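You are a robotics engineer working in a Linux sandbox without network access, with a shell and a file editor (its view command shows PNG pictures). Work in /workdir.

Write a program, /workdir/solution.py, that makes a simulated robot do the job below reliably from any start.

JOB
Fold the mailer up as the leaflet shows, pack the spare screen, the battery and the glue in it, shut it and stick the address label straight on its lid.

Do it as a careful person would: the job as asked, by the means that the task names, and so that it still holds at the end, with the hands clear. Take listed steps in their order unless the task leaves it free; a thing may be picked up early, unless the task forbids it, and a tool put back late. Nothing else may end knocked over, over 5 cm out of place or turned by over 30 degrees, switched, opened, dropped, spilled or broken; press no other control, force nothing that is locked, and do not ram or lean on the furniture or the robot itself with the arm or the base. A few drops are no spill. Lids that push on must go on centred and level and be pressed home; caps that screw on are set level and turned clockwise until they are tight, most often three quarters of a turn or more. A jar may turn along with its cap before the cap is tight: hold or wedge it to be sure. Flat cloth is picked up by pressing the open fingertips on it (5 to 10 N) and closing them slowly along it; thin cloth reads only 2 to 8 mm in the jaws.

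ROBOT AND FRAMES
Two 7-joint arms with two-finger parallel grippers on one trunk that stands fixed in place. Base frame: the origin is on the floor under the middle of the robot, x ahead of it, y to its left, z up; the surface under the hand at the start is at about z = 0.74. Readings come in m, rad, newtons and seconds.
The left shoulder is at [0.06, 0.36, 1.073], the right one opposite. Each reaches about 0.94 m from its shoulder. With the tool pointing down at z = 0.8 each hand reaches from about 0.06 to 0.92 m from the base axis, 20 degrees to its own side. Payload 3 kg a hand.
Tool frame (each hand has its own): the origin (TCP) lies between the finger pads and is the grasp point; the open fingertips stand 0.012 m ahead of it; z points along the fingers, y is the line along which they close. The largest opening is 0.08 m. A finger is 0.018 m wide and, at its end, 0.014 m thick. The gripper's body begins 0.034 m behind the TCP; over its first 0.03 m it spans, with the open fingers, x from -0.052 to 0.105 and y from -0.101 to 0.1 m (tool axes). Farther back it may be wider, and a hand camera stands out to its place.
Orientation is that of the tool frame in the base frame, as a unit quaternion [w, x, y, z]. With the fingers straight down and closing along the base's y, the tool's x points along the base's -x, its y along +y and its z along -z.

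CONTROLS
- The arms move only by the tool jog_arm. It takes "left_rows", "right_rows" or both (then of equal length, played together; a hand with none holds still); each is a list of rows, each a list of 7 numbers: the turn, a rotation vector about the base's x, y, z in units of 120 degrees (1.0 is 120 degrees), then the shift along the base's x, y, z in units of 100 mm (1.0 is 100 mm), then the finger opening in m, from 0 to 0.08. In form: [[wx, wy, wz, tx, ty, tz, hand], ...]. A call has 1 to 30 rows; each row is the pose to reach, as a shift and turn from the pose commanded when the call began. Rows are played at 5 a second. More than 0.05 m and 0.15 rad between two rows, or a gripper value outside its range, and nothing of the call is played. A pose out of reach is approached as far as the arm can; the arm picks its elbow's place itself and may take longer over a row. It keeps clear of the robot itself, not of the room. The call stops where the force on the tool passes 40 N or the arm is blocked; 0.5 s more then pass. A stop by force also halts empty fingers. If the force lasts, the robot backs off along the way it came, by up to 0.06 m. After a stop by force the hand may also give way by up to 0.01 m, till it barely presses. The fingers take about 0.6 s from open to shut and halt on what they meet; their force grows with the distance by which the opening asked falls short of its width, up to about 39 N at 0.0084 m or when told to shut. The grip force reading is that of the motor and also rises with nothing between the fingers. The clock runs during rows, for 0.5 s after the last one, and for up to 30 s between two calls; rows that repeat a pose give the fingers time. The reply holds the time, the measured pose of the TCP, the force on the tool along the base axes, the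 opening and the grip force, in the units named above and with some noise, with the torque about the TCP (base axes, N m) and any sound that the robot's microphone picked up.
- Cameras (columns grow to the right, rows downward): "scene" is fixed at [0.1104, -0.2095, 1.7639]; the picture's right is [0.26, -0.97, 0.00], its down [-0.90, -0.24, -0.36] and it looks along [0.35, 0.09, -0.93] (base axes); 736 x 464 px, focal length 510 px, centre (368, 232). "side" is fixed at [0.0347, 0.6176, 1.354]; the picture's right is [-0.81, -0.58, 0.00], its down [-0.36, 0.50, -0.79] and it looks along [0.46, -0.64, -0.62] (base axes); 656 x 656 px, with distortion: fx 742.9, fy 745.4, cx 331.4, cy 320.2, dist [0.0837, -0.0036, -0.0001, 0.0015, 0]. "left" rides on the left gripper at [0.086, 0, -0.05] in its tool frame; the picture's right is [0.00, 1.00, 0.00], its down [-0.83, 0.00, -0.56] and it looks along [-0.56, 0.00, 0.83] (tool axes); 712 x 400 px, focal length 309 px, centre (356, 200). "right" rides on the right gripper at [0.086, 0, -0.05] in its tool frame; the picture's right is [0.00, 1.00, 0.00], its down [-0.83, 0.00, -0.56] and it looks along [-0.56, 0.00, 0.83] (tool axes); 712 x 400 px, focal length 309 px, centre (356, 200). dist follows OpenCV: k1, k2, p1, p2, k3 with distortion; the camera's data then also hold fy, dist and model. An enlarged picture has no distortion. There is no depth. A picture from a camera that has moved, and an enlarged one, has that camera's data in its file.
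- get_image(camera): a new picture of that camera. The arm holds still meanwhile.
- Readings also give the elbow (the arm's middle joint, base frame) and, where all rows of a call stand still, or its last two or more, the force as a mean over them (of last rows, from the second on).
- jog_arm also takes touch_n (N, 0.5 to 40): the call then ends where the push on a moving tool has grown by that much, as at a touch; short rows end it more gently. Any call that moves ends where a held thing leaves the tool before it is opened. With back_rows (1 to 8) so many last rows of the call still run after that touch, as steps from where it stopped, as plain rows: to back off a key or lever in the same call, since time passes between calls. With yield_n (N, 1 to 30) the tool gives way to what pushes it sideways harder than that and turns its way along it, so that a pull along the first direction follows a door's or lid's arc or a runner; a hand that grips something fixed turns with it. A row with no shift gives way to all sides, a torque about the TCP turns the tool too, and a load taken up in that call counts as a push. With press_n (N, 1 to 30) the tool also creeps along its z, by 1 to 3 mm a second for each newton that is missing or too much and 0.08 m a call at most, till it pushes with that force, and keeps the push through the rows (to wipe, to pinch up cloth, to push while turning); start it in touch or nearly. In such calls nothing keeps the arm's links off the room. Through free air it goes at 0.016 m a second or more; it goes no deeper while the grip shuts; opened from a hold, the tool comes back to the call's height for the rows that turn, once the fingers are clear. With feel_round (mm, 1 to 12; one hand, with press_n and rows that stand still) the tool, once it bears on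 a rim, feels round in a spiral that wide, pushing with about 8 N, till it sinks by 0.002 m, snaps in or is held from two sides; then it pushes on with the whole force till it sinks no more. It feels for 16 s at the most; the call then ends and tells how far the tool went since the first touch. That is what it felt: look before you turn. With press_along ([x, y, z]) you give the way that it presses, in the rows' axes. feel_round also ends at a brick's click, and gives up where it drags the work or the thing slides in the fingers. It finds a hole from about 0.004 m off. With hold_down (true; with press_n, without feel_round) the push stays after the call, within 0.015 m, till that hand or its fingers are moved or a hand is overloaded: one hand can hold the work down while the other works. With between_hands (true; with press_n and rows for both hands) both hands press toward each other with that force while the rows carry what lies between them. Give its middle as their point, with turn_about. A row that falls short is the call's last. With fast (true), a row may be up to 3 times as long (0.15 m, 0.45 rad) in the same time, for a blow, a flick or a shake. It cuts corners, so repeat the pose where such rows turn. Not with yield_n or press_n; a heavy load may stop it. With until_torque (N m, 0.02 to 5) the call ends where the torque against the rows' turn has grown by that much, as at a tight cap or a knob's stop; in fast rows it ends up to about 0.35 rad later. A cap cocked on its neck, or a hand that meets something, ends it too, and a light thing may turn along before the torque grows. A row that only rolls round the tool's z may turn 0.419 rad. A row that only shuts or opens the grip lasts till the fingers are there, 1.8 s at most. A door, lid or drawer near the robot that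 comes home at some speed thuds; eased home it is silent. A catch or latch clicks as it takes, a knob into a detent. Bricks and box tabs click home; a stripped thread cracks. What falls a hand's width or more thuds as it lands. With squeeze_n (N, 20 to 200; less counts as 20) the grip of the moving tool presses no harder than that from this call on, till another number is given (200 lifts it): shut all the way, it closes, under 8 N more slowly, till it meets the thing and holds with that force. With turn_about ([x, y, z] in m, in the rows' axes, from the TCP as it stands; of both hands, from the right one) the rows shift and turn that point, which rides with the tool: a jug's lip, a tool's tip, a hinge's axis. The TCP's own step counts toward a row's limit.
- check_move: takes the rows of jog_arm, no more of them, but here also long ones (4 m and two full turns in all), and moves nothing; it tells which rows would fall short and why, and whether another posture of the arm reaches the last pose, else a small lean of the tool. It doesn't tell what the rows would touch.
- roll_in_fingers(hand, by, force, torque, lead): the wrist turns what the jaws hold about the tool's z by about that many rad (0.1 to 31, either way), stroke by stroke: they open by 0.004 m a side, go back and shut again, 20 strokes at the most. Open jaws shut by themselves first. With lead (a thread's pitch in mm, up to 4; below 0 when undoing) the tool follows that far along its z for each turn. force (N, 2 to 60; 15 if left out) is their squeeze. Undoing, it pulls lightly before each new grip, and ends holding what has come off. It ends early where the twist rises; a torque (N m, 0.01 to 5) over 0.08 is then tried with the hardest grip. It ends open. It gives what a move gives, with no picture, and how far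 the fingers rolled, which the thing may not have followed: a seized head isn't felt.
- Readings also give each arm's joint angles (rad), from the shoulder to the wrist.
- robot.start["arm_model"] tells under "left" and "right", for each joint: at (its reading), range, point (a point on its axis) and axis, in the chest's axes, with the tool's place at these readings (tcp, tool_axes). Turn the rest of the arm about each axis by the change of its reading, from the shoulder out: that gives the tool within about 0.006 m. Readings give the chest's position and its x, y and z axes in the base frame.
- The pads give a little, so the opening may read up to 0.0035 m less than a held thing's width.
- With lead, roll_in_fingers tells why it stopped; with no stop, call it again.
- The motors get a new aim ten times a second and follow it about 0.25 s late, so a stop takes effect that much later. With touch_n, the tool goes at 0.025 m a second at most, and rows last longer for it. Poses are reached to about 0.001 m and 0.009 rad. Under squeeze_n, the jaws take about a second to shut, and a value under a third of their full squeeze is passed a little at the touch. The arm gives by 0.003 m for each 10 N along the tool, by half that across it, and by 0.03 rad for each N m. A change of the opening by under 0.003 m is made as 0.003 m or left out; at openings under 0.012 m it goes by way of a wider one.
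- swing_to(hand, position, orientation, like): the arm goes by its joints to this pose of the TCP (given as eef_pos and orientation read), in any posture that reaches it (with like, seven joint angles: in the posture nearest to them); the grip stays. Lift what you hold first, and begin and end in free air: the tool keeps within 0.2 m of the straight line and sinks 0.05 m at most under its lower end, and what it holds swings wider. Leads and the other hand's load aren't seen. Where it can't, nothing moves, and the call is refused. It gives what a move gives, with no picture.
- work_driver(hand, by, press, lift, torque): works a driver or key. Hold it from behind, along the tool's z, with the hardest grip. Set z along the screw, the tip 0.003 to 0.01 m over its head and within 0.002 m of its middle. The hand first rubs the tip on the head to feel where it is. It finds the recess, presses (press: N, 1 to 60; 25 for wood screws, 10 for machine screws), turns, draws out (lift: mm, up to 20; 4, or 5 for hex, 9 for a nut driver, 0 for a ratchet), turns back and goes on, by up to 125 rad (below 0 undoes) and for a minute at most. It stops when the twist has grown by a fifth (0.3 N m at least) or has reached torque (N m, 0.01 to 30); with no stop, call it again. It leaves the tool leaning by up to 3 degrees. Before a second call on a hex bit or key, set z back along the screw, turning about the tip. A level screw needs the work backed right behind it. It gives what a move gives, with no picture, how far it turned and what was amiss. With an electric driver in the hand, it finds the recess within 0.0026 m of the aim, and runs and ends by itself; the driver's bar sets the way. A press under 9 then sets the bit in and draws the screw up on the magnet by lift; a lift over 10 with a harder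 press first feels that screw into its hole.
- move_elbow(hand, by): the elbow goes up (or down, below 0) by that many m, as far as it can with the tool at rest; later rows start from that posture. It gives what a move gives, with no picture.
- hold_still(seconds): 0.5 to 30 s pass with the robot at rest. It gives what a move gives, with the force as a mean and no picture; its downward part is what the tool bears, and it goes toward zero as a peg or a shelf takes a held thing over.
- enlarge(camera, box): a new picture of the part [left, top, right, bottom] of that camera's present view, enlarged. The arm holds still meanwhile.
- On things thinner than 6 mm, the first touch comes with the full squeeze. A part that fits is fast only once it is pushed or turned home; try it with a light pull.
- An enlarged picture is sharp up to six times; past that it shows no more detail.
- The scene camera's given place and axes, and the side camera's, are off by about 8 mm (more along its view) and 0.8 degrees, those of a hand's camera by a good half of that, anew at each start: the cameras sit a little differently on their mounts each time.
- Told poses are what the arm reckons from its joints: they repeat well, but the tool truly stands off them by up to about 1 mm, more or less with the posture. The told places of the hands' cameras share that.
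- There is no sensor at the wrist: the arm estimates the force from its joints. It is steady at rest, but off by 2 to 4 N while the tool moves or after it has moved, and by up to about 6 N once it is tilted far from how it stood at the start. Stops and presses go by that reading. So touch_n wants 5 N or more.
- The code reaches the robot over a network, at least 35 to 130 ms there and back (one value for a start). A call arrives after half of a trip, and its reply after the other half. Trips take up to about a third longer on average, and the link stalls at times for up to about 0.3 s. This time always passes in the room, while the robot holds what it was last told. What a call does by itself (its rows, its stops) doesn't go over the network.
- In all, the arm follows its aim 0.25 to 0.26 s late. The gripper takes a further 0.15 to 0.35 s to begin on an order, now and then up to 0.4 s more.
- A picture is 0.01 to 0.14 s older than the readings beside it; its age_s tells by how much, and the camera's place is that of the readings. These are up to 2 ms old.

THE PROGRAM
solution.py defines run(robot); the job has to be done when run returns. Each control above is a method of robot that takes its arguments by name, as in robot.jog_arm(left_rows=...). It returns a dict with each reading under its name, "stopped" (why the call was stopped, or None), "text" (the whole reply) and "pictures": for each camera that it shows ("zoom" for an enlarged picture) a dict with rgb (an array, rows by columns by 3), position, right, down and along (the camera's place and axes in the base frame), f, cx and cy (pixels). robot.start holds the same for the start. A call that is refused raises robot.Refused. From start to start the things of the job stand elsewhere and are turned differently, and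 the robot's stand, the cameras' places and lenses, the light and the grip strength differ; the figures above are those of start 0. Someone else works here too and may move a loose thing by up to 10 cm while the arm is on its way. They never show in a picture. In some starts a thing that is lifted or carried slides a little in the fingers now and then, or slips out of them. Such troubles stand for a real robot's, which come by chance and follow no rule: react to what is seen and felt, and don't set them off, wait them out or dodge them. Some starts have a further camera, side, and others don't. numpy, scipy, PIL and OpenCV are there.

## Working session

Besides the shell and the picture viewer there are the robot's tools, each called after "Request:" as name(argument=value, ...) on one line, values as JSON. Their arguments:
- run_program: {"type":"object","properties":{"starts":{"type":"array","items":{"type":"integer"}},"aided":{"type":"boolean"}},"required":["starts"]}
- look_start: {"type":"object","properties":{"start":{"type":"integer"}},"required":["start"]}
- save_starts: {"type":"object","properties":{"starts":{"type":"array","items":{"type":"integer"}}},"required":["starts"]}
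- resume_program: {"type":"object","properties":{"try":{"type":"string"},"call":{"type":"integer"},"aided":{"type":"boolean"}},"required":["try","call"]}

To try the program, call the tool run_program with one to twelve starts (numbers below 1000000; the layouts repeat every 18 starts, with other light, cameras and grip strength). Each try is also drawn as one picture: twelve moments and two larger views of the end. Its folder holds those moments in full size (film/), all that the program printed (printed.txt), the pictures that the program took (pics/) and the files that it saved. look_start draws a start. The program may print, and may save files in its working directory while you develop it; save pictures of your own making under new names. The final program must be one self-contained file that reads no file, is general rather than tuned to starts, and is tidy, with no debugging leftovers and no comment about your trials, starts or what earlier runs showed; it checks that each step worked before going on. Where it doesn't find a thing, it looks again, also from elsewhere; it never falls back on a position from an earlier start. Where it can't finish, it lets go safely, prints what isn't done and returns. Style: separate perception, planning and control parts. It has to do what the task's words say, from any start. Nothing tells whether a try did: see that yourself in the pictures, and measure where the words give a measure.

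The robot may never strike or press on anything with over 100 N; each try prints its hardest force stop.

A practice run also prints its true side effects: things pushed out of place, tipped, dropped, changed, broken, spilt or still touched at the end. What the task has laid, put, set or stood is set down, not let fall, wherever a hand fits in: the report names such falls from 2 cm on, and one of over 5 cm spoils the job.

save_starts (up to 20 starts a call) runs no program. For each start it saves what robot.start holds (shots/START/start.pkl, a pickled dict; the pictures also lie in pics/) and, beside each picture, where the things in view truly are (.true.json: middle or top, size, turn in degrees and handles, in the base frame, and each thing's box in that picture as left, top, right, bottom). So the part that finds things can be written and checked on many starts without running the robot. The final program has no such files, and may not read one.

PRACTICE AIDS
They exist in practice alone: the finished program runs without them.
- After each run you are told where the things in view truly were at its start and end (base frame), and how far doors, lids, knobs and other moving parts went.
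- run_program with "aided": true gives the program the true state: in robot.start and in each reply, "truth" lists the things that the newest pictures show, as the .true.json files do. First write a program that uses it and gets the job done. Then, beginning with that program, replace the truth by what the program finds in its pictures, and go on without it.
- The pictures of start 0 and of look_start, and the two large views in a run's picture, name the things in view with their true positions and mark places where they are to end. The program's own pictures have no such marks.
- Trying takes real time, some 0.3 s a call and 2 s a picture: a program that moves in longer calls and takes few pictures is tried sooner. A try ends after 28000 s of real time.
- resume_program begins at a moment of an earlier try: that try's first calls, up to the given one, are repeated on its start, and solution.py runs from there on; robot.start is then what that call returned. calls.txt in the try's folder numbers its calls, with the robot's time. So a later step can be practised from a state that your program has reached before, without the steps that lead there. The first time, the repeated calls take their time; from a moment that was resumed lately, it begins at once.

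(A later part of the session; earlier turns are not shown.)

```bash
cd /workdir; cat src/f_job.py
```

```text
# ======================================================================================================
# Control: the job
# ======================================================================================================

CREASE_TIME = 15
HOVER = 150
TRIES = 6

# place is where the mailer has to be for the step; done judges by the last look; needs are steps that every try rests on.
Step = namedtuple('Step', 'name place done action needs', defaults=[()])


class Job:
    def __init__(self, robot):
        self.rig = Rig(robot)
        self.cameras = {hand: Camera() for hand in HANDS}
        self.mailer = self.label = self.table = self.crosswise = self.square = None
        self.items, self.views, self.unsure, self.busy = {}, [], [], []
        self.lid_home = self.label_pressed = False

    # ---- Looking

    def view(self, hand):
        return View(self.rig.picture(hand), self.cameras[hand], self.rig.measured(hand))

    def travel(self, **poses):
        """Brings the hands straight up, then to the poses."""
        rig = self.rig
        rig.move(**{hand: [rig.aim[hand].moved(EZ * max(0, min(pose.tip[2], 260) - rig.aim[hand].tip[2])), pose]
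                    for hand, pose in poses.items()})

    def go_home(self, *hands):
        """The arms' postures drift as they work, so every step begins from the same one."""
        rig = self.rig
        with contextlib.suppress(Trouble):
            self.travel(**{hand: rig.aim[hand].moved(EZ * max(0, 280 - rig.aim[hand].tip[2])).opened(80) for hand in hands})
        astray = [hand for hand in hands if not rig.swing(hand, home_pose(hand), HOME_POSTURE)]
        for hand in astray[::-1] + astray:
            rig.push(hand, home_pose(hand))
            rig.swing(hand, home_pose(hand), HOME_POSTURE)

    def look_from(self, poses):
        self.travel(**poses)
        return [self.view(hand) for hand in poses]

    def look(self):
        """Finds the mailer again, with the angles of the creases that have been worked since the last look."""
        self.go_home(*HANDS)
        for shift in ((0, 0, 0), (-50, 0, 60), (50, 0, 60)):
            self.views = []
            for ahead in (-110, 110):
                poses = {hand: look_pose(hand, self.mailer, ahead * SIGN[hand]).moved(vec(*shift)) for hand in HANDS}
                self.views += self.look_from(poses)
            mailer = (track(self.mailer, self.views, self.unsure)
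                      or track(self.mailer, self.views, surprises(self.mailer) + self.unsure))
            if mailer is not None:
                self.mailer, self.unsure = mailer, []
                self.travel(**{hand: home_pose(hand) for hand in HANDS})
                return
        raise Trouble('the mailer is not to be seen')

    def expect(self, name, angle, low, high):
        """Notes how a crease should stand after the step at hand, and the span in which it is to be looked for."""
        self.expect_one_of([{name: angle}] + [{name: other} for other in range(low, high + 1, 5)])

    def expect_one_of(self, options):
        self.mailer = self.mailer.but(options[0])
        self.unsure.append(options)

    def survey(self):
        """Finds everything, and learns from the blank how the cameras sit on the hands."""
        views = []
        for shift in (0, 80, -60):
            views += self.look_from({hand: survey_pose(hand, shift) for hand in HANDS})
            blank = find_blank(views)
            if blank is None:
                continue
            views += self.look_from({hand: look_pose(hand, blank) for hand in HANDS})
            self.mailer, share = refine(blank, views, dict(x=20, y=20, yaw=5), cameras=list(self.cameras.values()))
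            self.items = {name: find_item(name, views) for name in ITEM_SIZES}
            self.label = find_label(views)
            if share > 0.6 and None not in (self.label, *self.items.values()):
                self.table = Table(views, [self.mailer, *self.items.values()], Thing(FEEDER, self.label))
                self.crosswise, self.square = work_places(self.table)
                return
        raise Trouble('not all of the things are to be seen')

    # ---- Making room

    def make_room(self):
        """Sets aside the items that lie where the blank or the hands will go."""
        self.busy = [self.crosswise, self.square]
        for start, place in ((self.mailer, self.crosswise), (self.mailer.but(self.crosswise), self.square)):
            shape = start if place is self.crosswise else Thing(area((-230, 230, -70, 110)), start)
            self.busy += map(shape.at, plan_route(shape, place, self.table))
        chart = self.table.distance_from(self.busy)
        for _ in range(8):
            in_the_way = [name for name, item in self.items.items() if self.table.read(chart, item.outline()) < 12]
            if not in_the_way:
                return
            self.attempt(self.set_aside, max(in_the_way, key=lambda name: (bool(self.grasp(name, [0])), self.items[name]['y'])))
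            self.find_items()
        raise Trouble('the items could not be moved out of the way')

    def set_aside(self, name):
        """Parks an item, or else the neighbour that leaves no room for the fingers beside it."""
        if not self.grasp(name, ANY_OFFSET):
            origin = self.items[name].frame.origin
            name = sorted(self.items, key=lambda other: norm(self.items[other].frame.origin - origin))[1]
        place = plan_parking(self.items[name], STOWAGE[name].offset, self.others(name), self.busy, self.table)
        with self.holding(name, ANY_OFFSET) as grasp:
            self.set_down(name, place, plan_grasp(place, [grasp.offset], self.others(name), self.table, [grasp.pitch]) or grasp)

    # ---- Handling the items

    def others(self, name):
        return [item for other, item in self.items.items() if other != name]

    def grasp(self, name, offsets):
        return plan_grasp(self.items[name], offsets, self.others(name), self.table)

    def update(self, name, seen):
        """Notes where an item is seen. Returns how far it has moved."""
        item = self.items[name]
        self.items[name] = seen.but({'yaw': item['yaw'] + wrap(seen['yaw'] - item['yaw'], 180)})
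        return offset_from(self.items[name], item)

    def find_items(self):
        """Finds the items again, near where they were or else anywhere."""
        self.go_home(*HANDS)
        missing = set(self.items)
        for shift in (0, 80, -60):
            views = self.look_from({'left': survey_pose('left', shift)})
            for name in sorted(missing):
                seen = find_item(name, views, self.table, self.items[name]) or find_item(name, views, self.table)
                if seen is not None:
                    self.update(name, seen)
                    missing.remove(name)
            if not missing:
                return
        raise Trouble(f'the {missing.pop()} is not to be seen')

    def lies_within(self, name, distance):
        """Looks from where the hand is whether an item still lies about where it did."""
        seen = find_item(name, [self.view('left')], self.table, self.items[name])
        return seen is not None and self.update(name, seen) < distance

    def holds(self, name):
        return -6 < self.rig.measured('left').opening - ITEM_SIZES[name][1] < 3

    def take(self, name, offsets):
        """Comes down on an item in stages, looking at each, for someone may move it meanwhile."""
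        rig, opening = self.rig, min(80, ITEM_SIZES[name][1] + 24)
        for _ in range(4):
            grasp = self.grasp(name, offsets)
            if grasp is None:
                break
            self.go_home('left')
            if all(rig.push('left', grasp.pose(self.items[name], lift, 80)) < 3 and self.lies_within(name, distance)
                   for lift, distance in ((HOVER, 30), (70, 15))):
                rig.go('left', grasp.pose(self.items[name], 22, opening))
                if rig.feel('left', grasp.pose(self.items[name], 0, opening)) < 3:
                    rig.set_jaws('left', 0, squeeze_n=20)
                    if self.holds(name):
                        return grasp
                    rig.set_jaws('left', opening)
            self.find_items()
        raise Trouble(f'the {name} could not be picked up')

    @contextlib.contextmanager
    def holding(self, name, offsets):
        """Picks an item up. If something goes wrong while it is still in the hand, it is put back."""
        grasp = self.take(name, offsets)
        place = self.items[name]
        try:
            self.carry(name, grasp.pose(place, 28, 0))
            yield grasp
        except Trouble:
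            if self.holds(name) and self.rig.aim['left'].opening < ITEM_SIZES[name][1]:
                height = max(115, self.rig.aim['left'].tip[2])
                self.carry(name, *[pose.moved(EZ * (height - pose.tip[2])).opened(0)
                                   for pose in (self.rig.aim['left'], grasp.pose(place, 0, 0))])
                self.set_down(name, place, grasp)
            raise

    def carry(self, name, *poses):
        try:
            self.rig.go('left', *poses, carrying=True)
            if not self.holds(name):
                raise Trouble(f'the {name} has slipped')
        finally:
            self.items[name] = self.items[name].but(dict(zip('xy', self.rig.aim['left'].tip)))

    def set_down(self, name, place, grasp):
        self.carry(name, grasp.pose(place, 28, 0))
        self.rig.feel('left', grasp.pose(place, 0.5, 0), carrying=True)
        self.items[name] = place
        self.let_go(ITEM_SIZES[name][1] + 12)
        self.rig.go('left', grasp.pose(place, HOVER, 80))

    def let_go(self, opening):
        self.rig.set_jaws('left', opening)
        self.rig.wait(0.5)
        self.rig.go('left', self.rig.aim['left'].moved(30 * EZ))

    # ---- Moving the mailer

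    def bring_to(self, place):
        """Leaves the mailer where it is if that is near enough; else brings it well within that."""
        for tolerance in [25] + [12] * 6 + [25] * 5:
            if offset_from(self.mailer, place) < tolerance:
                return
            self.attempt(self.carry_by_tuck if self.mailer['back'] > 50 else self.carry_by_corners, place)
            self.look()
        raise Trouble('the mailer could not be brought to its place')

    def carry_by_corners(self, place):
        grip, route = (plan_corner_grip(plan_route(self.mailer, place, self.table), self.table)
                       or plan_shove(self.mailer, place, self.table))

        def move(frame, *levels, **options):
            self.rig.move(**{hand: [corner_pose(frame, *grip[hand], z, gap) for z, gap in levels] for hand in grip}, **options)

        move(route[0], (120, 8), (12, 8))
        move(route[0], (4, 7), (1.8, 5), (1.8, 0.7), step=3)
        for frame in route[1:]:
            move(frame, (1.8, 0.7), step=16, touch_n=14)
            self.mailer = self.mailer.at(frame)
        move(route[-1], (2, 4), (20, 6), (100, 6))

    def carry_by_tuck(self, place):
        route = plan_route(self.mailer, place, self.table)
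        rig, plans = self.rig, [Side(self.mailer.at(frame), 'right') for frame in route]
        self.travel(left=home_pose('left').moved(150 * EY))
        rig.go('right', plans[0].tuck_grip(60, 80), plans[0].tuck_grip(60))
        rig.go('right', plans[0].tuck_grip(0), squeeze_n=200)
        rig.go('right', *[plan.tuck_grip(0) for plan in plans], step=16)
        self.mailer = self.mailer.at(route[-1])
        rig.go('right', plans[-1].tuck_grip(60))
        rig.go('right', plans[-1].tuck_grip(60, 80))

    # ---- Front and back walls

    def crease_front(self):
        """Lifts the front wall off the table by friction, pushing on its edge against the other hand."""
        rig, plan = self.rig, EndWalls(self.mailer)
        rig.move(left=[plan.back_stop(276, 130), plan.back_stop(276, 5)],
                 right=[plan.front(-125, 130, 20), plan.front(-123, 8)])
        rig.move(left=[plan.back_stop(275, 0.3), plan.back_stop(265, 0.3)], right=[plan.front(-120, 0)], step=2)
        rig.go('right', plan.front(-101, -0.3), step=3)
        self.expect('front', 15, 0, 60)
        rig.go('right', *[plan.front_lift(angle, 12 - angle / 14) for angle in range(4, 49, 4)])
        rig.go('right', *[plan.front_lift(*at) for at in ((45, 2), (33, -3), (20, -6))], plan.front(-125, 20, 10), step=20)
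        rig.move(left=[plan.back_stop(275, 40)], right=[plan.front(-128, 60, 10)])

    def crease_tuck(self):
        rig, plan = self.rig, EndWalls(self.mailer)
        rig.move(left=[plan.back(285, 130, 15), plan.back(278, 8)],
                 right=[plan.front_stop(-125, 130), plan.front_stop(-119, 6)])
        rig.go('right', plan.front_stop(-111, 4), step=3)
        rig.go('left', plan.back(274, 0.5), plan.back(264, 0), plan.back(253, -3), step=3)
        self.expect('tuck', 15, 0, 60)
        self.expect('front', self.mailer['front'], 0, 60)
        rig.go('left', *[plan.tuck_lift(angle, 14.5 - angle / 9) for angle in range(4, 45, 4)])
        rig.go('left', *[plan.tuck_lift(*at) for at in ((42, 2), (33, -3), (20, -6))], plan.back(280, 20, 10), step=20)
        rig.move(left=[plan.back(280, 60, 10)], right=[plan.front_stop(-125, 40)])

    def press_wall_down(self, hand, wall, pose_at):
        """Card springs back by two fifths, so a wall that is to stand upright is pressed nearly flat."""
        self.expect(wall, 90, 0, 90)
        self.expect_one_of([{f'{side} {wall} ear': -angle for side in HANDS} for angle in (20, 40, 0)])
        for angle, seconds in ((148, 3), (155, CREASE_TIME)):
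            self.rig.go(hand, pose_at(angle), step=2)
            self.rig.wait(seconds)

    def fold_back(self):
        """Swings the back wall over with the lid as the lever, then slides down the lid to press on the wall."""
        rig, plan = self.rig, EndWalls(self.mailer)
        start = self.mailer['back'] - 2
        outside = plan.frame.shift(plan.back_fold(start), 0, 15, 0)
        rig.move(left=[outside.moved(100 * EZ), outside.moved(12 * EZ)], right=[plan.hold(150), plan.hold(8)])
        rig.move(left=[outside], right=[plan.hold(-5)], step=3)
        self.expect('lid', 3, -10, 20)
        rig.go('left', *map(plan.back_fold, np.linspace(start, 118, 22)))
        rig.go('left', *[plan.back_press(128, radius) for radius in (150, 100, 55)], step=15)
        self.press_wall_down('left', 'back', plan.back_press)
        rig.go('left', *[plan.back_press(*at) for at in ((145,), (120,), (118, 100), (116, 150))],
               *map(plan.back_fold, (110, 95, 80)), step=20)
        rig.move(left=[plan.frame.shift(plan.back_fold(80), 0, 60, 40)], right=[plan.hold(60)])

    def fold_front(self):
        rig, plan = self.rig, EndWalls(self.mailer)
        start = min(self.mailer['front'], 85) - 3
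        outside = plan.frame.shift(plan.front_fold(start), 0, -12, 0)
        rig.move(left=[plan.hold(260), plan.hold(8)], right=[outside.moved(100 * EZ), outside.moved(12 * EZ)])
< truncated lines 298-414 >
...the lining down, pinches the doubled wall and presses on its rim with the palm, till the tab clicks in."""
        rig, plan = self.rig, Side(self.mailer, hand)
        way, clicks = [plan.claw(*at) for at in (plan.WALL_UP[-1], *plan.LINING_DOWN)] + [plan.pinch(40, 24)], rig.clicks
        rig.go(hand, *way, step=8)
        rig.push(hand, plan.pinch(31, 6), plan.pinch(28, 6), step=8)
        rig.push(hand, plan.pinch(28, 9))
        for _ in range(8):
            self.press_rim(hand)
            if rig.clicks > clicks:
                break
            rig.push(hand, plan.pinch(25, 9))
            rig.push(hand, plan.pinch(25, 4))
        self.press_rim(hand)
        rig.push(hand, plan.pinch(rig.aim[hand].tip[2], 24))
        rig.push(hand, plan.pinch(25, 24))
        rig.go(hand, *way[::-1], step=8)

    def locked(self, hand):
        return min(self.mailer[f'{hand} {panel}'] for panel in ('wall', 'rim', 'lining')) > 78

    def lock_sides(self):
        """One hand after the other rolls its lining down, while the other hand backs the mailer up."""
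        rig = self.rig
        plans = {hand: Side(self.mailer, hand) for hand in HANDS}
        loose = [hand for hand in ('right', 'left') if not self.locked(hand)]
        for hand in set(HANDS) - set(loose):
            rig.go(hand, *[plans[hand].claw(*at) for at in (*Side.BACKING_OFF[::-1], Side.BACKING)])
        self.raise_sides(loose)
        self.expect('front', 90, 75, 90)
        self.expect_back_wall()
        try:
            for hand in loose:
                rig.go(OTHER[hand], plans[OTHER[hand]].claw(*Side.BACKING), step=12)
                self.press_lining_home(hand)
        finally:
            self.both(lambda plan: [plan.claw(*at) for at in (plan.BACKING, *plan.BACKING_OFF)], step=16)

    # ---- Lid

    def hold_wall(self, hand):
        """Straddles a side wall and rests the palm on its rim."""
        plan = Side(self.mailer, hand)
        self.rig.go(hand, plan.shift(plan.pinch(200, 24), 60, -20, 0), plan.pinch(110, 24), plan.pinch(30, 24))
        self.rig.go(hand, plan.pinch(16.5, 18), plan.pinch(16.5, 9), step=4)

    def release_wall(self, hand):
        plan = Side(self.mailer, hand)
        self.rig.go(hand, plan.pinch(16.5, 24), plan.pinch(30, 24), plan.pinch(120, 24))

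    def fold_tuck(self):
        """Bends the lid back out of the way, and the tuck flap forward against it."""
        rig, plan = self.rig, Side(self.mailer, 'left')
        lid, tuck = self.mailer['lid'], self.mailer['tuck']

        def grip(angle, opening, lift=0):
            return plan.tuck_grip(opening, lift, 38, back=90, lid=angle, tuck=max(tuck, -angle))

        self.hold_wall('right')
        rig.go('left', grip(lid, 60, 70), grip(lid, 60))
        rig.go('left', grip(lid, 0), squeeze_n=200)
        self.expect_one_of([{'lid': -angle, 'tuck': max(angle - 3, tuck)} for angle in (64, *range(0, 81, 5))])
        rig.go('left', *[grip(angle, 0) for angle in np.linspace(lid, -105, 25)])
        rig.wait(CREASE_TIME)
        rig.go('left', *[grip(angle, 0) for angle in range(-100, -64, 5)])
        rig.go('left', grip(-65, 60))
        rig.go('left', grip(-65, 60, 70))
        self.release_wall('right')

    def fold_wing(self, hand):
        rig, plan = self.rig, Side(self.mailer, hand)
        self.hold_wall(OTHER[hand])
        under = plan.wing_push(-15)
        rig.go(hand, plan.shift(under, 50, -10, 100), plan.shift(under, 40, 0, 0), under)
        self.expect(hand + ' wing', 90, 0, 110)
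        self.expect('lid', self.mailer['lid'], -70, 0)
        rig.go(hand, *map(plan.wing_push, np.linspace(0, 150, 20)))
        rig.wait(CREASE_TIME)
        rig.go(hand, *map(plan.wing_push, range(140, 59, -10)), plan.shift(plan.wing_push(60), 60, 0, 60))
        self.release_wall(OTHER[hand])

    def swing_lid_over(self, start, tuck):
        """Keeps the tuck flap turned in on the way, till it is down behind the front wall."""
        rig, frame = self.rig, self.mailer.frame
        behind = lid_swing(frame, start, tuck, 20)
        rig.go('left', frame.shift(behind, -150, 0, 80), frame.shift(behind, 0, 0, 50), behind)
        lids, tucks = (-63, -45, -20, 0, 25, 45, 53, 60), (61, 80, 90, 95, 105, 115, 118, 115)
        rig.go('left', *[lid_swing(frame, lid, np.interp(lid, lids, tucks)) for lid in np.linspace(start, 60, 36)[1:]], step=12)
        rig.go('left', *[over_box(frame, -5, y, z, 50) for y, z in ((-15, 85), (-18, 76), (-20, 70), (-20, 67))], step=6)
        rig.wait(CREASE_TIME)
        rig.go('left', over_box(frame, -5, -22, 80, 50), over_box(frame, -5, -22, 125, 50), step=10)

    def shut_lid(self):
        rig, frame, right = self.rig, self.mailer.frame, Side(self.mailer, 'right')
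        rig.go('right', right.rim_hold(-70), right.rim_hold(-10))
        rig.go('right', right.rim_hold(6), step=3)
        before = self.mailer
        self.expect_one_of([{'lid': lid, 'tuck': 178 - lid if lid > 62 else 70} for lid in (*range(90, 62, -4), *range(-60, 61, 10))])
        if before['lid'] < 62:
            self.swing_lid_over(min(before['lid'], 50), before['tuck'])
        rig.go('left', over_box(frame, -5, -26, 125, 0))
        rig.go('left', over_box(frame, -5, -26, 95, 0), over_box(frame, -5, -26, 70, 0), step=5)
        rig.go('left', over_box(frame, -5, -26, 62.5, 0), step=2)
        self.lid_home = rig.measured('left').tip[2] < LID_TOP + 3
        rig.wait(CREASE_TIME)
        rig.move(left=[over_box(frame, -5, -26, 120, 0)], right=[right.rim_hold(-70)])

    # ---- Packing

    def pack(self, name):
        frame, offset = self.mailer.frame, STOWAGE[name].offset
        self.items = {other: item for other, item in self.items.items() if STOWAGE[other].floor >= STOWAGE[name].floor}
        self.find_items()
        if not self.grasp(name, [offset]):
            self.set_aside(name)
        with self.holding(name, [offset]):
            self.carry(name, over_box(frame, -260, 0, 50, 0), over_box(frame, -230, 0, 115, 0),
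                       over_box(frame, -offset, 0, 115, 0), stow_pose(frame, name, 0, 45))
            if self.rig.feel('left', stow_pose(frame, name, 0), carrying=True) > 16:
                raise Trouble(f'the {name} does not go into the mailer')
            self.let_go(ITEM_SIZES[name][1] + 3)
        self.rig.go('left', over_box(frame, -offset, 0, 135, 80), over_box(frame, -220, 0, 135, 80))

    def packed(self, name):
        inside = Thing(block(*ITEM_SIZES[name]), dict(z=STOWAGE[name].floor)).at(self.mailer.frame)
        return filling(inside, self.views, ITEM_COLOURS[name]) > 0.3

    # ---- Label

    def locate_label(self):
        for shift in (0, 80, -60):
            views = self.look_from({hand: survey_pose(hand, shift) for hand in HANDS})
            label = find_label(views)
            if label is not None:
                over = WORLD.pose(label.frame.origin + 90 * OUTWARD['right'] + 230 * EZ, EZ, OUTWARD['right'], 80)
                self.label = find_label(views + self.look_from({'right': over})) or label
                return
        raise Trouble('the label is not to be seen on its feeder')

    def lean_over(self, pose):
        """Swings the right hand by way of its home to high over a pose in which it points away from the robot."""
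        above = kept_from_shoulder('right', pose.moved((240 - pose.tip[2]) * EZ), 335)
        self.rig.swing('right', home_pose('right'), HOME_POSTURE)
        self.rig.swing('right', above, leaning_posture(pose))
        self.rig.go('right', above)

    def peel_label(self):
        """Bends the free end up, pinches it and peels the label off its feeder. Returns the hand's swivel."""
        self.locate_label()
        self.go_home(*HANDS)
        rig, feeder = self.rig, self.label.frame
        swivel = plan_swivel(feeder, self.mailer.frame)
        pinch, peel = ([label_grip(feeder, swivel, *at) for at in way] for way in (LABEL_PINCH, LABEL_PEEL))
        self.lean_over(pinch[0])
        rig.go('right', pinch[0].moved(-35 * pinch[0].axes[:, 2]), pinch[0])
        for pose in pinch[1:]:
            rig.go('right', pose, pose, squeeze_n=200)
        rig.go('right', *peel, step=5)
        rig.push('right', kept_from_shoulder('right', peel[-1].moved(90 * EZ), 335))
        return swivel

    def watch_lid(self):
        """The label may drag the mailer along, so the left hand keeps an eye on both."""
        views = [self.view('left')]
        self.mailer = refine(self.mailer, views, dict(x=15, y=15, yaw=4), reaches=(14, 8, 4, 3))[0]
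        return views

    def lay_label(self, swivel):
        """Lays the label's far end on the lid, and again if it lies askew. Returns the frame that was right for that."""
        rig, frame, landing = self.rig, self.mailer.frame, self.mailer.frame
        self.lean_over(label_grip(frame, swivel, *LABEL_LAYING[-1]))
        rig.go('left', Side(self.mailer, 'left').label_watch())
        for last in (False, False, False, True):
            self.watch_lid()
            frame = corrected(frame, self.mailer.frame, landing)
            way = [label_grip(frame, swivel, *at) for at in LABEL_LAYING]
            rig.push('right', kept_from_shoulder('right', way[0], 320))
            rig.push('right', *way[1:], step=4)
            views = self.watch_lid()
            end = find_laid_label(LABEL_END, self.mailer.frame, LID_TOP + 1, views)
            if end is None:
                raise Trouble('the label is not in the hand')
            if last or offset_from(end, self.mailer) < 4:
                return frame
            rig.push('right', *way[-2:0:-1], step=6)
            landing = end.frame

    def stick_label(self):
        """The left hand presses the label's far end on while the right one lets go."""
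        swivel = self.peel_label()
        frame = self.lay_label(swivel)
        rig, left = self.rig, Side(self.mailer, 'left')
        rig.go('left', left.shift(left.label_pin(130), 60, 50, 0), left.shift(left.label_pin(90), 0, 15, 0), left.label_pin(76))
        rig.push('left', left.label_pin(62), step=3)
        rig.go('right', *[label_grip(frame, swivel, -22.5, 93, 8)] * 3)
        rig.go('right', label_grip(frame, swivel, -50, 93, 8), step=3)
        rig.go('right', frame.shift(label_grip(frame, swivel, -50, 110, 8), 130, 0, 0))
        rig.go('left', left.label_pin(76), left.shift(left.label_pin(110), 0, 10, 0))

    def press_label(self):
        rig, left = self.rig, Side(self.mailer, 'left')
        for y in (28, 0, -28):
            rig.go('left', left.label_press(0, y, 100))
            for x in (15, -15):
                rig.push('left', *[left.label_press(x, y, z) for z in (78, 68, 65, 62.5, 62.5, 62.5, 68, 78)])
        self.label_pressed = True

    def labelled(self):
        label = find_laid_label(LABEL, self.mailer.frame, LID_TOP, self.views)
        if label is not None and offset_from(label, self.mailer) > 12:
            raise Trouble('the label has stuck askew')
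        return label is not None

    # ---- The whole

    def withdraw(self):
        """Lets go, and draws the hands back along their fingers and up."""
        for hand in HANDS:
            with contextlib.suppress(Trouble):
                here = self.rig.aim[hand]
                here = here.opened(min(80, here.opening + 16))
                back = here.moved(-45 * here.axes[:, 2])
                self.rig.go(hand, here, here, back, back.moved(max(0, 160 - back.tip[2]) * EZ), step=15)

    def attempt(self, action, *details):
        try:
            action(*details)
        except Trouble as trouble:
            print('Drawing back, as', trouble)
            self.withdraw()

    def folded(self, least, *names):
        return lambda: all(self.mailer[name] > least for name in names)

    def steps(self):
        """The job, in the order of the leaflet."""
        crosswise, square = self.crosswise, self.square
        steps = [Step('crease the front wall', crosswise, self.folded(9, 'front'), self.crease_front),
                 Step('crease the tuck flap', crosswise, self.folded(9, 'tuck'), self.crease_tuck),
                 Step('stand the back wall up', crosswise, self.folded(75, 'back'), self.fold_back),
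                 Step('stand the front wall up', crosswise, self.folded(75, 'front'), self.fold_front)]
        for hand, (wall, fold) in itertools.product(HANDS, (('back', self.fold_back_ear), ('front', self.fold_front_ear))):
            ear = f'{hand} {wall} ear'
            steps.append(Step(f'turn the {ear} in', square, self.folded(60, ear), partial(fold, hand)))
        readying = [Step('set the front wall upright', square, self.folded(86, 'front'), self.straighten_front),
                    Step('set the back wall upright', square, self.back_upright, self.straighten_back),
                    Step('crease the inner walls', square, self.linings_clear, self.crease_linings)]
        tuck = Step('fold the tuck flap', square, lambda: self.mailer['tuck'] > 45 and self.mailer['lid'] < -52, self.fold_tuck)
        steps += [Step('lock the side walls', square, lambda: all(map(self.locked, HANDS)), self.lock_sides, readying), tuck]
        steps += [Step(f'fold the {hand} wing', square, self.folded(75, hand + ' wing'), partial(self.fold_wing, hand), [tuck])
                  for hand in HANDS]
        steps += [Step(f'pack the {name}', square, partial(self.packed, name), partial(self.pack, name), [tuck])
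                  for name in STOWAGE]
        return steps + [Step('shut the lid', square, lambda: self.lid_home and self.mailer['lid'] > 82, self.shut_lid),
                        Step('put the label on the lid', None, self.labelled, self.stick_label),
                        Step('press the label on', None, lambda: self.label_pressed, self.press_label)]

    def achieve(self, step):
        """Repeats a step till a look shows that it has worked."""
        for _ in range(TRIES):
            if step.done():
                return
            for need in step.needs:
                self.achieve(need)
            if step.place is not None:
                self.bring_to(step.place)
            self.attempt(step.action)
            self.look()
        if not step.done():
            raise Trouble(f'{TRIES} tries to {step.name} have failed')

    def run(self):
        """Returns the names of the steps that are not done."""
        pending = None
        try:
            self.survey()
            pending = self.steps()
            self.make_room()
            self.look()
            while pending:
                self.achieve(pending[0])
                pending.pop(0)
        except Trouble as trouble:
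            print('Giving up, as', trouble)
            self.withdraw()
        return ['the whole job'] if pending is None else [step.name for step in pending]


def run(robot):
    undone = Job(robot).run()
    print('Not done: ' + ', '.join(undone) if undone else 'The mailer is folded, packed, shut and labelled.')
```

```bash
cd /workdir; sed -n 296,416p src/f_job.py; cat src/d1_layout.py
```

```text
        outside = plan.frame.shift(plan.front_fold(start), 0, -12, 0)
        rig.move(left=[plan.hold(260), plan.hold(8)], right=[outside.moved(100 * EZ), outside.moved(12 * EZ)])
        rig.move(left=[plan.hold(-5)], right=[outside], step=3)
        rig.go('right', *map(plan.front_fold, np.linspace(start, 135, 22)))
        self.press_wall_down('right', 'front', plan.front_fold)
        rig.go('right', *map(plan.front_fold, range(155, 70, -10)))
        rig.move(left=[plan.hold(60)], right=[rig.aim['right'].moved(60 * EZ)])

    # ---- Ears

    def hold_down(self, hand):
        plan = Side(self.mailer, hand)
        self.rig.go(hand, plan.hold_flat(110), plan.hold_flat(8))
        self.rig.go(hand, plan.hold_flat(-4), step=3)

    def fold_front_ear(self, hand):
        rig, plan = self.rig, Side(self.mailer, hand)
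        self.hold_down(OTHER[hand])
        start = min(self.mailer[hand + ' front ear'], 20) - 20
        rig.go(hand, plan.shift(plan.front_ear(start), 0, -20, 90), plan.front_ear(start))
        self.expect(hand + ' front ear', 87, -40, 95)
        self.expect('front', 80, 70, 90)
        rig.go(hand, *map(plan.front_ear, np.linspace(start, 152, 20)), step=12)
        rig.wait(CREASE_TIME)
        rig.go(hand, *map(plan.front_ear, range(135, 59, -15)), plan.shift(plan.front_ear(60), 40, 0, 40), step=20)

    def fold_back_ear(self, hand):
        """The wing leaves little room, so the ear is first bent half way and then swept in from the front."""
        rig, plan = self.rig, Side(self.mailer, hand)
        self.hold_down(OTHER[hand])
        start = min(self.mailer[hand + ' back ear'], 10) - 10
        behind = plan.back_ear(start)
        rig.go(hand, plan.shift(behind, 70, 0, 130), plan.shift(behind, 55, 0, 45), plan.shift(behind, 30, 3, 3), behind)
        self.expect(hand + ' back ear', 86, -40, 95)
        self.expect(hand + ' front ear', -29, -40, 95)
        self.expect('back', 80, 70, 90)
        rig.go(hand, *map(plan.back_ear, np.linspace(start, 64, 12)), step=12)
        rig.wait(12)
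        sweep = [plan.back_ear_sweep(*point) for point in plan.BACK_EAR_SWEEP]
        rig.go(hand, *map(plan.back_ear, (50, 35, 20)), plan.shift(plan.back_ear(20), 40, 0, 20), step=20)
        rig.go(hand, plan.back_ear_sweep(175, 45, 45), sweep[0])
        rig.go(hand, *sweep[1:], step=12)
        rig.wait(CREASE_TIME)
        rig.go(hand, *sweep[-2:1:-1], plan.back_ear_sweep(150, 20, 60), plan.back_ear_sweep(190, 10, 120), step=20)

    def straighten_front(self):
        """A crease has some play, and folding the ears leaves the wall at the low end of it."""
        rig, plan = self.rig, EndWalls(self.mailer)
        outside = plan.front_fold(self.mailer['front'] - 15)
        self.hold_down('left')
        rig.go('right', outside.moved(100 * EZ), outside)
        self.expect('front', 89, 70, 95)
        rig.go('right', plan.front_fold(85), plan.front_fold(95), plan.front_fold(95), plan.front_fold(85), outside, step=4)

    def straighten_back(self):
        """Nudges the tuck flap with the pad of one finger or the other."""
        rig, plan, start = self.rig, Side(self.mailer, 'left'), self.mailer['back']
        self.hold_down('right')
        rig.go('left', plan.tuck_grip(40, 70, 38), plan.tuck_grip(40, 0, 38))
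        self.expect_back_wall()
        there = plan.tuck_grip(40, 0, 38, back=89)
        rig.go('left', plan.shift(there, 0, -18.5 * np.sign(89 - start), 0), step=3)
        rig.wait(1)
        rig.go('left', there, plan.tuck_grip(40, 70, 38, back=89), step=12)

    def expect_back_wall(self):
        self.expect_one_of([{'back': back, 'lid': lid} for back in (89, *range(55, 96, 5)) for lid in (3, -4, 10)])

    def back_upright(self):
        """Leaning out, it would bring its ears in the way of the rims; leaning in, the wings in the way of the linings."""
        return self.mailer['back'] > 86 and self.mailer.frame.local(self.mailer.spot('lid', 0, 138, CARD))[1] > 44.5

    # ---- Side walls

    def both(self, poses, **options):
        """Moves both hands alike, each on its own side."""
        self.rig.move(**{hand: poses(Side(self.mailer, hand)) for hand in HANDS}, **options)

    def crease_linings(self):
        """Lifts both linings off the table by friction, between the two hands."""
        self.both(lambda plan: [plan.at_end(240, 120), plan.at_end(238, 8)])
        self.both(lambda plan: [plan.at_end(232, 1.5), plan.at_end(226, 0.6), plan.lining_lift(0, 4)], step=2)
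        for hand in HANDS:
            self.expect(hand + ' lining', 27, 0, 50)
            self.expect(hand + ' wall', 0, 0, 15)
        for stage in range(0, 60, 10):
            self.both(lambda plan: [plan.lining_lift(angle, 4 + angle / 30) for angle in range(stage + 2, stage + 11, 2)])
        self.rig.wait(5)
        self.both(lambda plan: [plan.lining_lift(45, 2), plan.lining_lift(35, -1), plan.lining_lift(20, -5),
                                plan.at_end(245, 30, 10, 22)], step=20)

    def linings_clear(self):
        """Whether a finger can get under the end of either lining."""
        return all(self.mailer.spot(hand + ' lining', 222 * SIGN[hand], 0, 0)[2] > 20 or self.locked(hand) for hand in HANDS)

    def raise_sides(self, hands):
        """Gets under the linings, curls them over and stands the walls up."""
        plans = {hand: Side(self.mailer, hand) for hand in hands}
        approach, lift = {}, {}
        for hand, plan in plans.items():
            flat = self.mailer[hand + ' wall'] < 25
            way = plan.SCOOP_FROM_TABLE if flat else ((190, 75, 42, 0),)
            above = [(245, 130, 19, 0), (245, 50, 19, 0)] if flat else [(205, 130, 25, 0)]
            approach[hand] = [plan.scoop(*at) for at in (*above, way[0])]
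            lift[hand] = [plan.scoop(*at) for at in way + plan.SCOOP_OVER] + [plan.claw(*at) for at in plan.WALL_UP]
        self.rig.move(**approach)
        for hand in hands:
            self.expect_one_of([side_angles(hand, *angles) for angles in SIDE_STATES])
        self.rig.move(**lift, step=12)

    def press_rim(self, hand):
        """Follows the rim down with about 30 N, while the jaws guide the lining loosely."""
        rig, plan = self.rig, Side(self.mailer, hand)
        rig.push(hand, plan.pinch(25, 9))
        for _ in range(3):
            rig.push(hand, plan.pinch(max(12, rig.measured(hand).tip[2] - 10), 9), step=2.5)

    def press_lining_home(self, hand):
        """Rolls the lining down, pinches the doubled wall and presses on its rim with the palm, till the tab clicks in."""
        rig, plan = self.rig, Side(self.mailer, hand)
        way, clicks = [plan.claw(*at) for at in (plan.WALL_UP[-1], *plan.LINING_DOWN)] + [plan.pinch(40, 24)], rig.clicks


# ======================================================================================================
# Planning: where to work
# ======================================================================================================

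SHOULDERS = {'left': vec(60, 360, 333), 'right': vec(60, -360, 333)}
OUTWARD = {'left': EY, 'right': -EY}
HAND_OUTLINE = np.array([(x, y * side, 0) for side in (1, -1)
                         for x, y in ((18, 103), (-18, 103), (28, 60), (-28, 60), (65, 22), (105, 22), (-55, 22))])


def area(*rectangles):
    return {str(bounds): Part(rectangle(*bounds), 0) for bounds in rectangles}


# The front and back walls are raised with the blank lying crosswise, so that each hand has one end of it on its
# own side; the rest is done with the front wall toward the robot. These areas hold the blank and the hands.
CROSSWISE_AREA = area((-230, 230, -55, 55), (-135, 135, -240, 270), (-100, 105, 270, 400))
SQUARE_AREA = area((-375, 375, -45, 30), (-290, 290, -110, 110), (-220, 220, 0, 190), (-130, 130, 0, 250))


def wrist(hand, pose):
    """The wrist as seen from the shoulder."""
    return pose.tip - 219 * pose.axes[:, 2] - SHOULDERS[hand]


def reach_margin(hand, pose):
    """How far the wrist is from being too near the shoulder or too far from it."""
    span = norm(wrist(hand, pose))
    return min(span - 315, 775 - span)


def kept_from_shoulder(hand, pose, span):
    """The pose, moved outward on the level if that is needed to keep the wrist so far from the shoulder."""
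    x, y, z = wrist(hand, pose)
    lack = np.sqrt(max(0, span ** 2 - z ** 2)) - np.hypot(x, y)
    return pose.moved(max(0, lack) * unit((x, y, 0)))


def hand_room(table, pose):
    return table.room(pose.tip + HAND_OUTLINE @ pose.axes.T)


def work_places(table):
    """The two places of the mailer, as the areas that the work takes up there."""
    def best(parts, yaw, footing, wish, wrists):
        def cost(place):
            room = table.room(outline + (*place, 0))
            span = min(norm(turned.frame.point(point) + (*place, 0) - SHOULDERS[hand]) for hand, point in wrists.items())
            return (8 * max(0, 20 - room) + 30 * max(0, 3 - room) + 10 * max(0, 295 - span) + norm(np.subtract(place, wish))
                    + 20 * max(0, -table.support(turned.frame.point([footing]) + (*place, 0))))

        turned = Thing(parts, dict(x=0, y=0, yaw=yaw))
        outline = turned.outline()
        x, y = min(itertools.product(range(390, 680, 10), range(-120, 220, 10)), key=cost)
        return turned.but(dict(x=x, y=y))

    return (best(CROSSWISE_AREA, 0, (-218, 0, 0), (470, -30), {'left': (0, 320, 220), 'right': (0, -200, 220)}),
            best(SQUARE_AREA, -90, (0, -75, 0), (470, 20), {hand: (200 * SIGN[hand], -150, 205) for hand in HANDS}))


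def offset_from(mailer, place):
    """How far the mailer is from a place; a degree counts as 3 mm."""
    return max(norm(mailer.frame.origin - place.frame.origin), 3 * abs(wrap(mailer['yaw'] - place['yaw'])))


def plan_route(mailer, place, table):
    """Frames that lead to a place: a shift to where there is room to turn, the turn and another shift."""
    start, goal = mailer.frame, place.frame
    outline = start.local(mailer.outline())[::2]
    change = wrap(goal.yaw - start.yaw)

    def route(via, change):
        stops = [vec(*start.origin[:2], start.yaw), vec(*via, start.yaw), vec(*via, start.yaw + change),
                 vec(*goal.origin[:2], start.yaw + change)]
        return [start] + [Frame(*values) for a, b in zip(stops, stops[1:])
                          for values in np.linspace(a, b, int(norm((b - a) * (1, 1, 3)) / 15) + 2)[1:]]

    def cost(frames):
        crowding = sum(max(0, 20 - table.room(frame.point(outline))) for frame in frames)
        overhang = sum(max(0, 60 - table.support(frame.point([(0, 30, 0)]))) for frame in frames)
        return crowding + overhang + 3 * len(frames)

    vias = [start.origin[:2]] + [goal.origin[:2] + (x, y) for x in range(-120, 91, 30) for y in range(-90, 151, 30)]
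    return min((route(via, change) for via in vias), key=cost)


# The flat blank is carried between two closed hands, each with its fingertips in an inside corner of the outline.
CORNER_PAIRS = [((130 * s, 50.5), (-130 * s, -50.5)) for s in (1, -1)] + [((73 * s, 208.5), (-130 * s, -50.5)) for s in (1, -1)]
SHOVES = [((130, 50.5), -EX), ((-130, 50.5), EX), ((0, -113), EY), ((0, 267.5), -EY)]
CAMERA_SIDES = (EX, EY, -EX, -EY)


def corner_pose(frame, corner, camera, z=1.7, gap=0.7):
    half = vec(9, 13.3) if camera[0] else vec(13.3, 9)
    return frame.pose((*(corner + np.sign(corner) * (half + gap)), z), EZ, camera, 0)


def corner_margins(hand, corner, camera, route, table):
    """How amply a hand can keep its fingertips in a corner, at each frame of a route."""
    poses = [corner_pose(frame, corner, camera) for frame in route]
    return np.array([min(reach_margin(hand, pose), hand_room(table, pose) - 10, table.support([pose.tip]) - 15,
                         (pose.axes[:, 0] @ OUTWARD[hand] - cos(100)) * 200) for pose in poses])


def plan_corner_grip(route, table):
    """The corner and the camera's side for each hand that last for the longest part of the route, and that part."""
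    options = []
    for pair in CORNER_PAIRS + [pair[::-1] for pair in CORNER_PAIRS]:
        apart = np.array([(frame.axes[1, :2] @ unit(np.subtract(*pair)) - cos(52)) * 200 for frame in route])
        if apart[0] < -10:
            continue
        choices = [[(corner, camera, corner_margins(hand, corner, camera, route, table)) for camera in CAMERA_SIDES]
                   for hand, corner in zip(HANDS, pair)]
        for left, right in itertools.product(*choices):
            margins = np.minimum.accumulate(np.min([apart, left[2], right[2]], axis=0))
            options.append((margins, {'left': left[:2], 'right': right[:2]}))
    for slack in (0, 10):
        margins, grip = max(options, key=lambda option: ((option[0] > -slack).sum(), np.minimum(option[0], 40).mean()))
        count = (margins > -slack).sum()
        if count >= min(5, len(route)):
            return grip, route[:count]
    return None


def plan_shove(mailer, place, table):
    """Where two hands find no room, one pushes the blank straight on toward its middle, to where they do."""
    start, options = mailer.frame, []
    outline = start.local(mailer.outline())
    for (corner, way), length, hand, camera in itertools.product(SHOVES, (40, 60, 90), HANDS, CAMERA_SIDES):
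        route = [Frame(*start.point(way * ahead)[:2], start.yaw) for ahead in range(0, length + 1, 10)]
        margin = min(corner_margins(hand, corner, camera, route, table).min(), table.support([route[-1].origin]) - 50,
                     (table.room(route[-1].point(outline)) - 5) / 3, start.point((*corner, 0)) @ OUTWARD[hand] + 50)
        if margin > -10:
            options.append((norm(route[-1].origin - place.frame.origin) - 3 * min(margin, 20), {hand: (corner, camera)}, route))
    for _, grip, route in sorted(options, key=lambda option: option[0]):
        if plan_corner_grip(plan_route(mailer.at(route[-1]), place, table), table):
            return grip, route
    raise Trouble('there is no way to get hold of the blank')


def footprint(item, fingers_too=False):
    """Points all over the ground under an item, and with that the ground that the fingers need to take it."""
    length, width = item.parts['body'].corners.max(axis=0) + (0, 28 * fingers_too)
    return item.frame.point(list(itertools.product(np.linspace(-length, length, 9), np.linspace(-width, width, 7), [0])))


def plan_parking(item, offset, others, busy, table):
    """A place for an item that is clear of the busy areas, and where a hand fits over its middle and `offset` beside that."""
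    chart, neighbours = table.distance_from(busy), table.distance_from(others)

    def cost(place):
        ground, way = footprint(place), np.sign(place['yaw'] - 45)
        poses = [place.frame.pose((way * along, 0, 80), EZ, EX * way, 0) for along in (0, offset)]
        margins = (table.read(chart, ground) - 20, table.support(ground) - 12, min(hand_room(table, pose) for pose in poses) - 25,
                   min(reach_margin('left', pose) for pose in poses) - 20, table.read(neighbours, footprint(place, True)) - 10,
                   table.read(neighbours, ground) - 35)
        return (-20 * np.minimum(margins, 0).sum() - np.minimum(margins, 30).sum()
                + norm(place.frame.origin - item.frame.origin) / 20)

    return min((item.but(dict(x=x, y=y, yaw=yaw)) for x in range(300, 821, 20) for y in range(200, 661, 20)
                for yaw in (0, 90)), key=cost)
```

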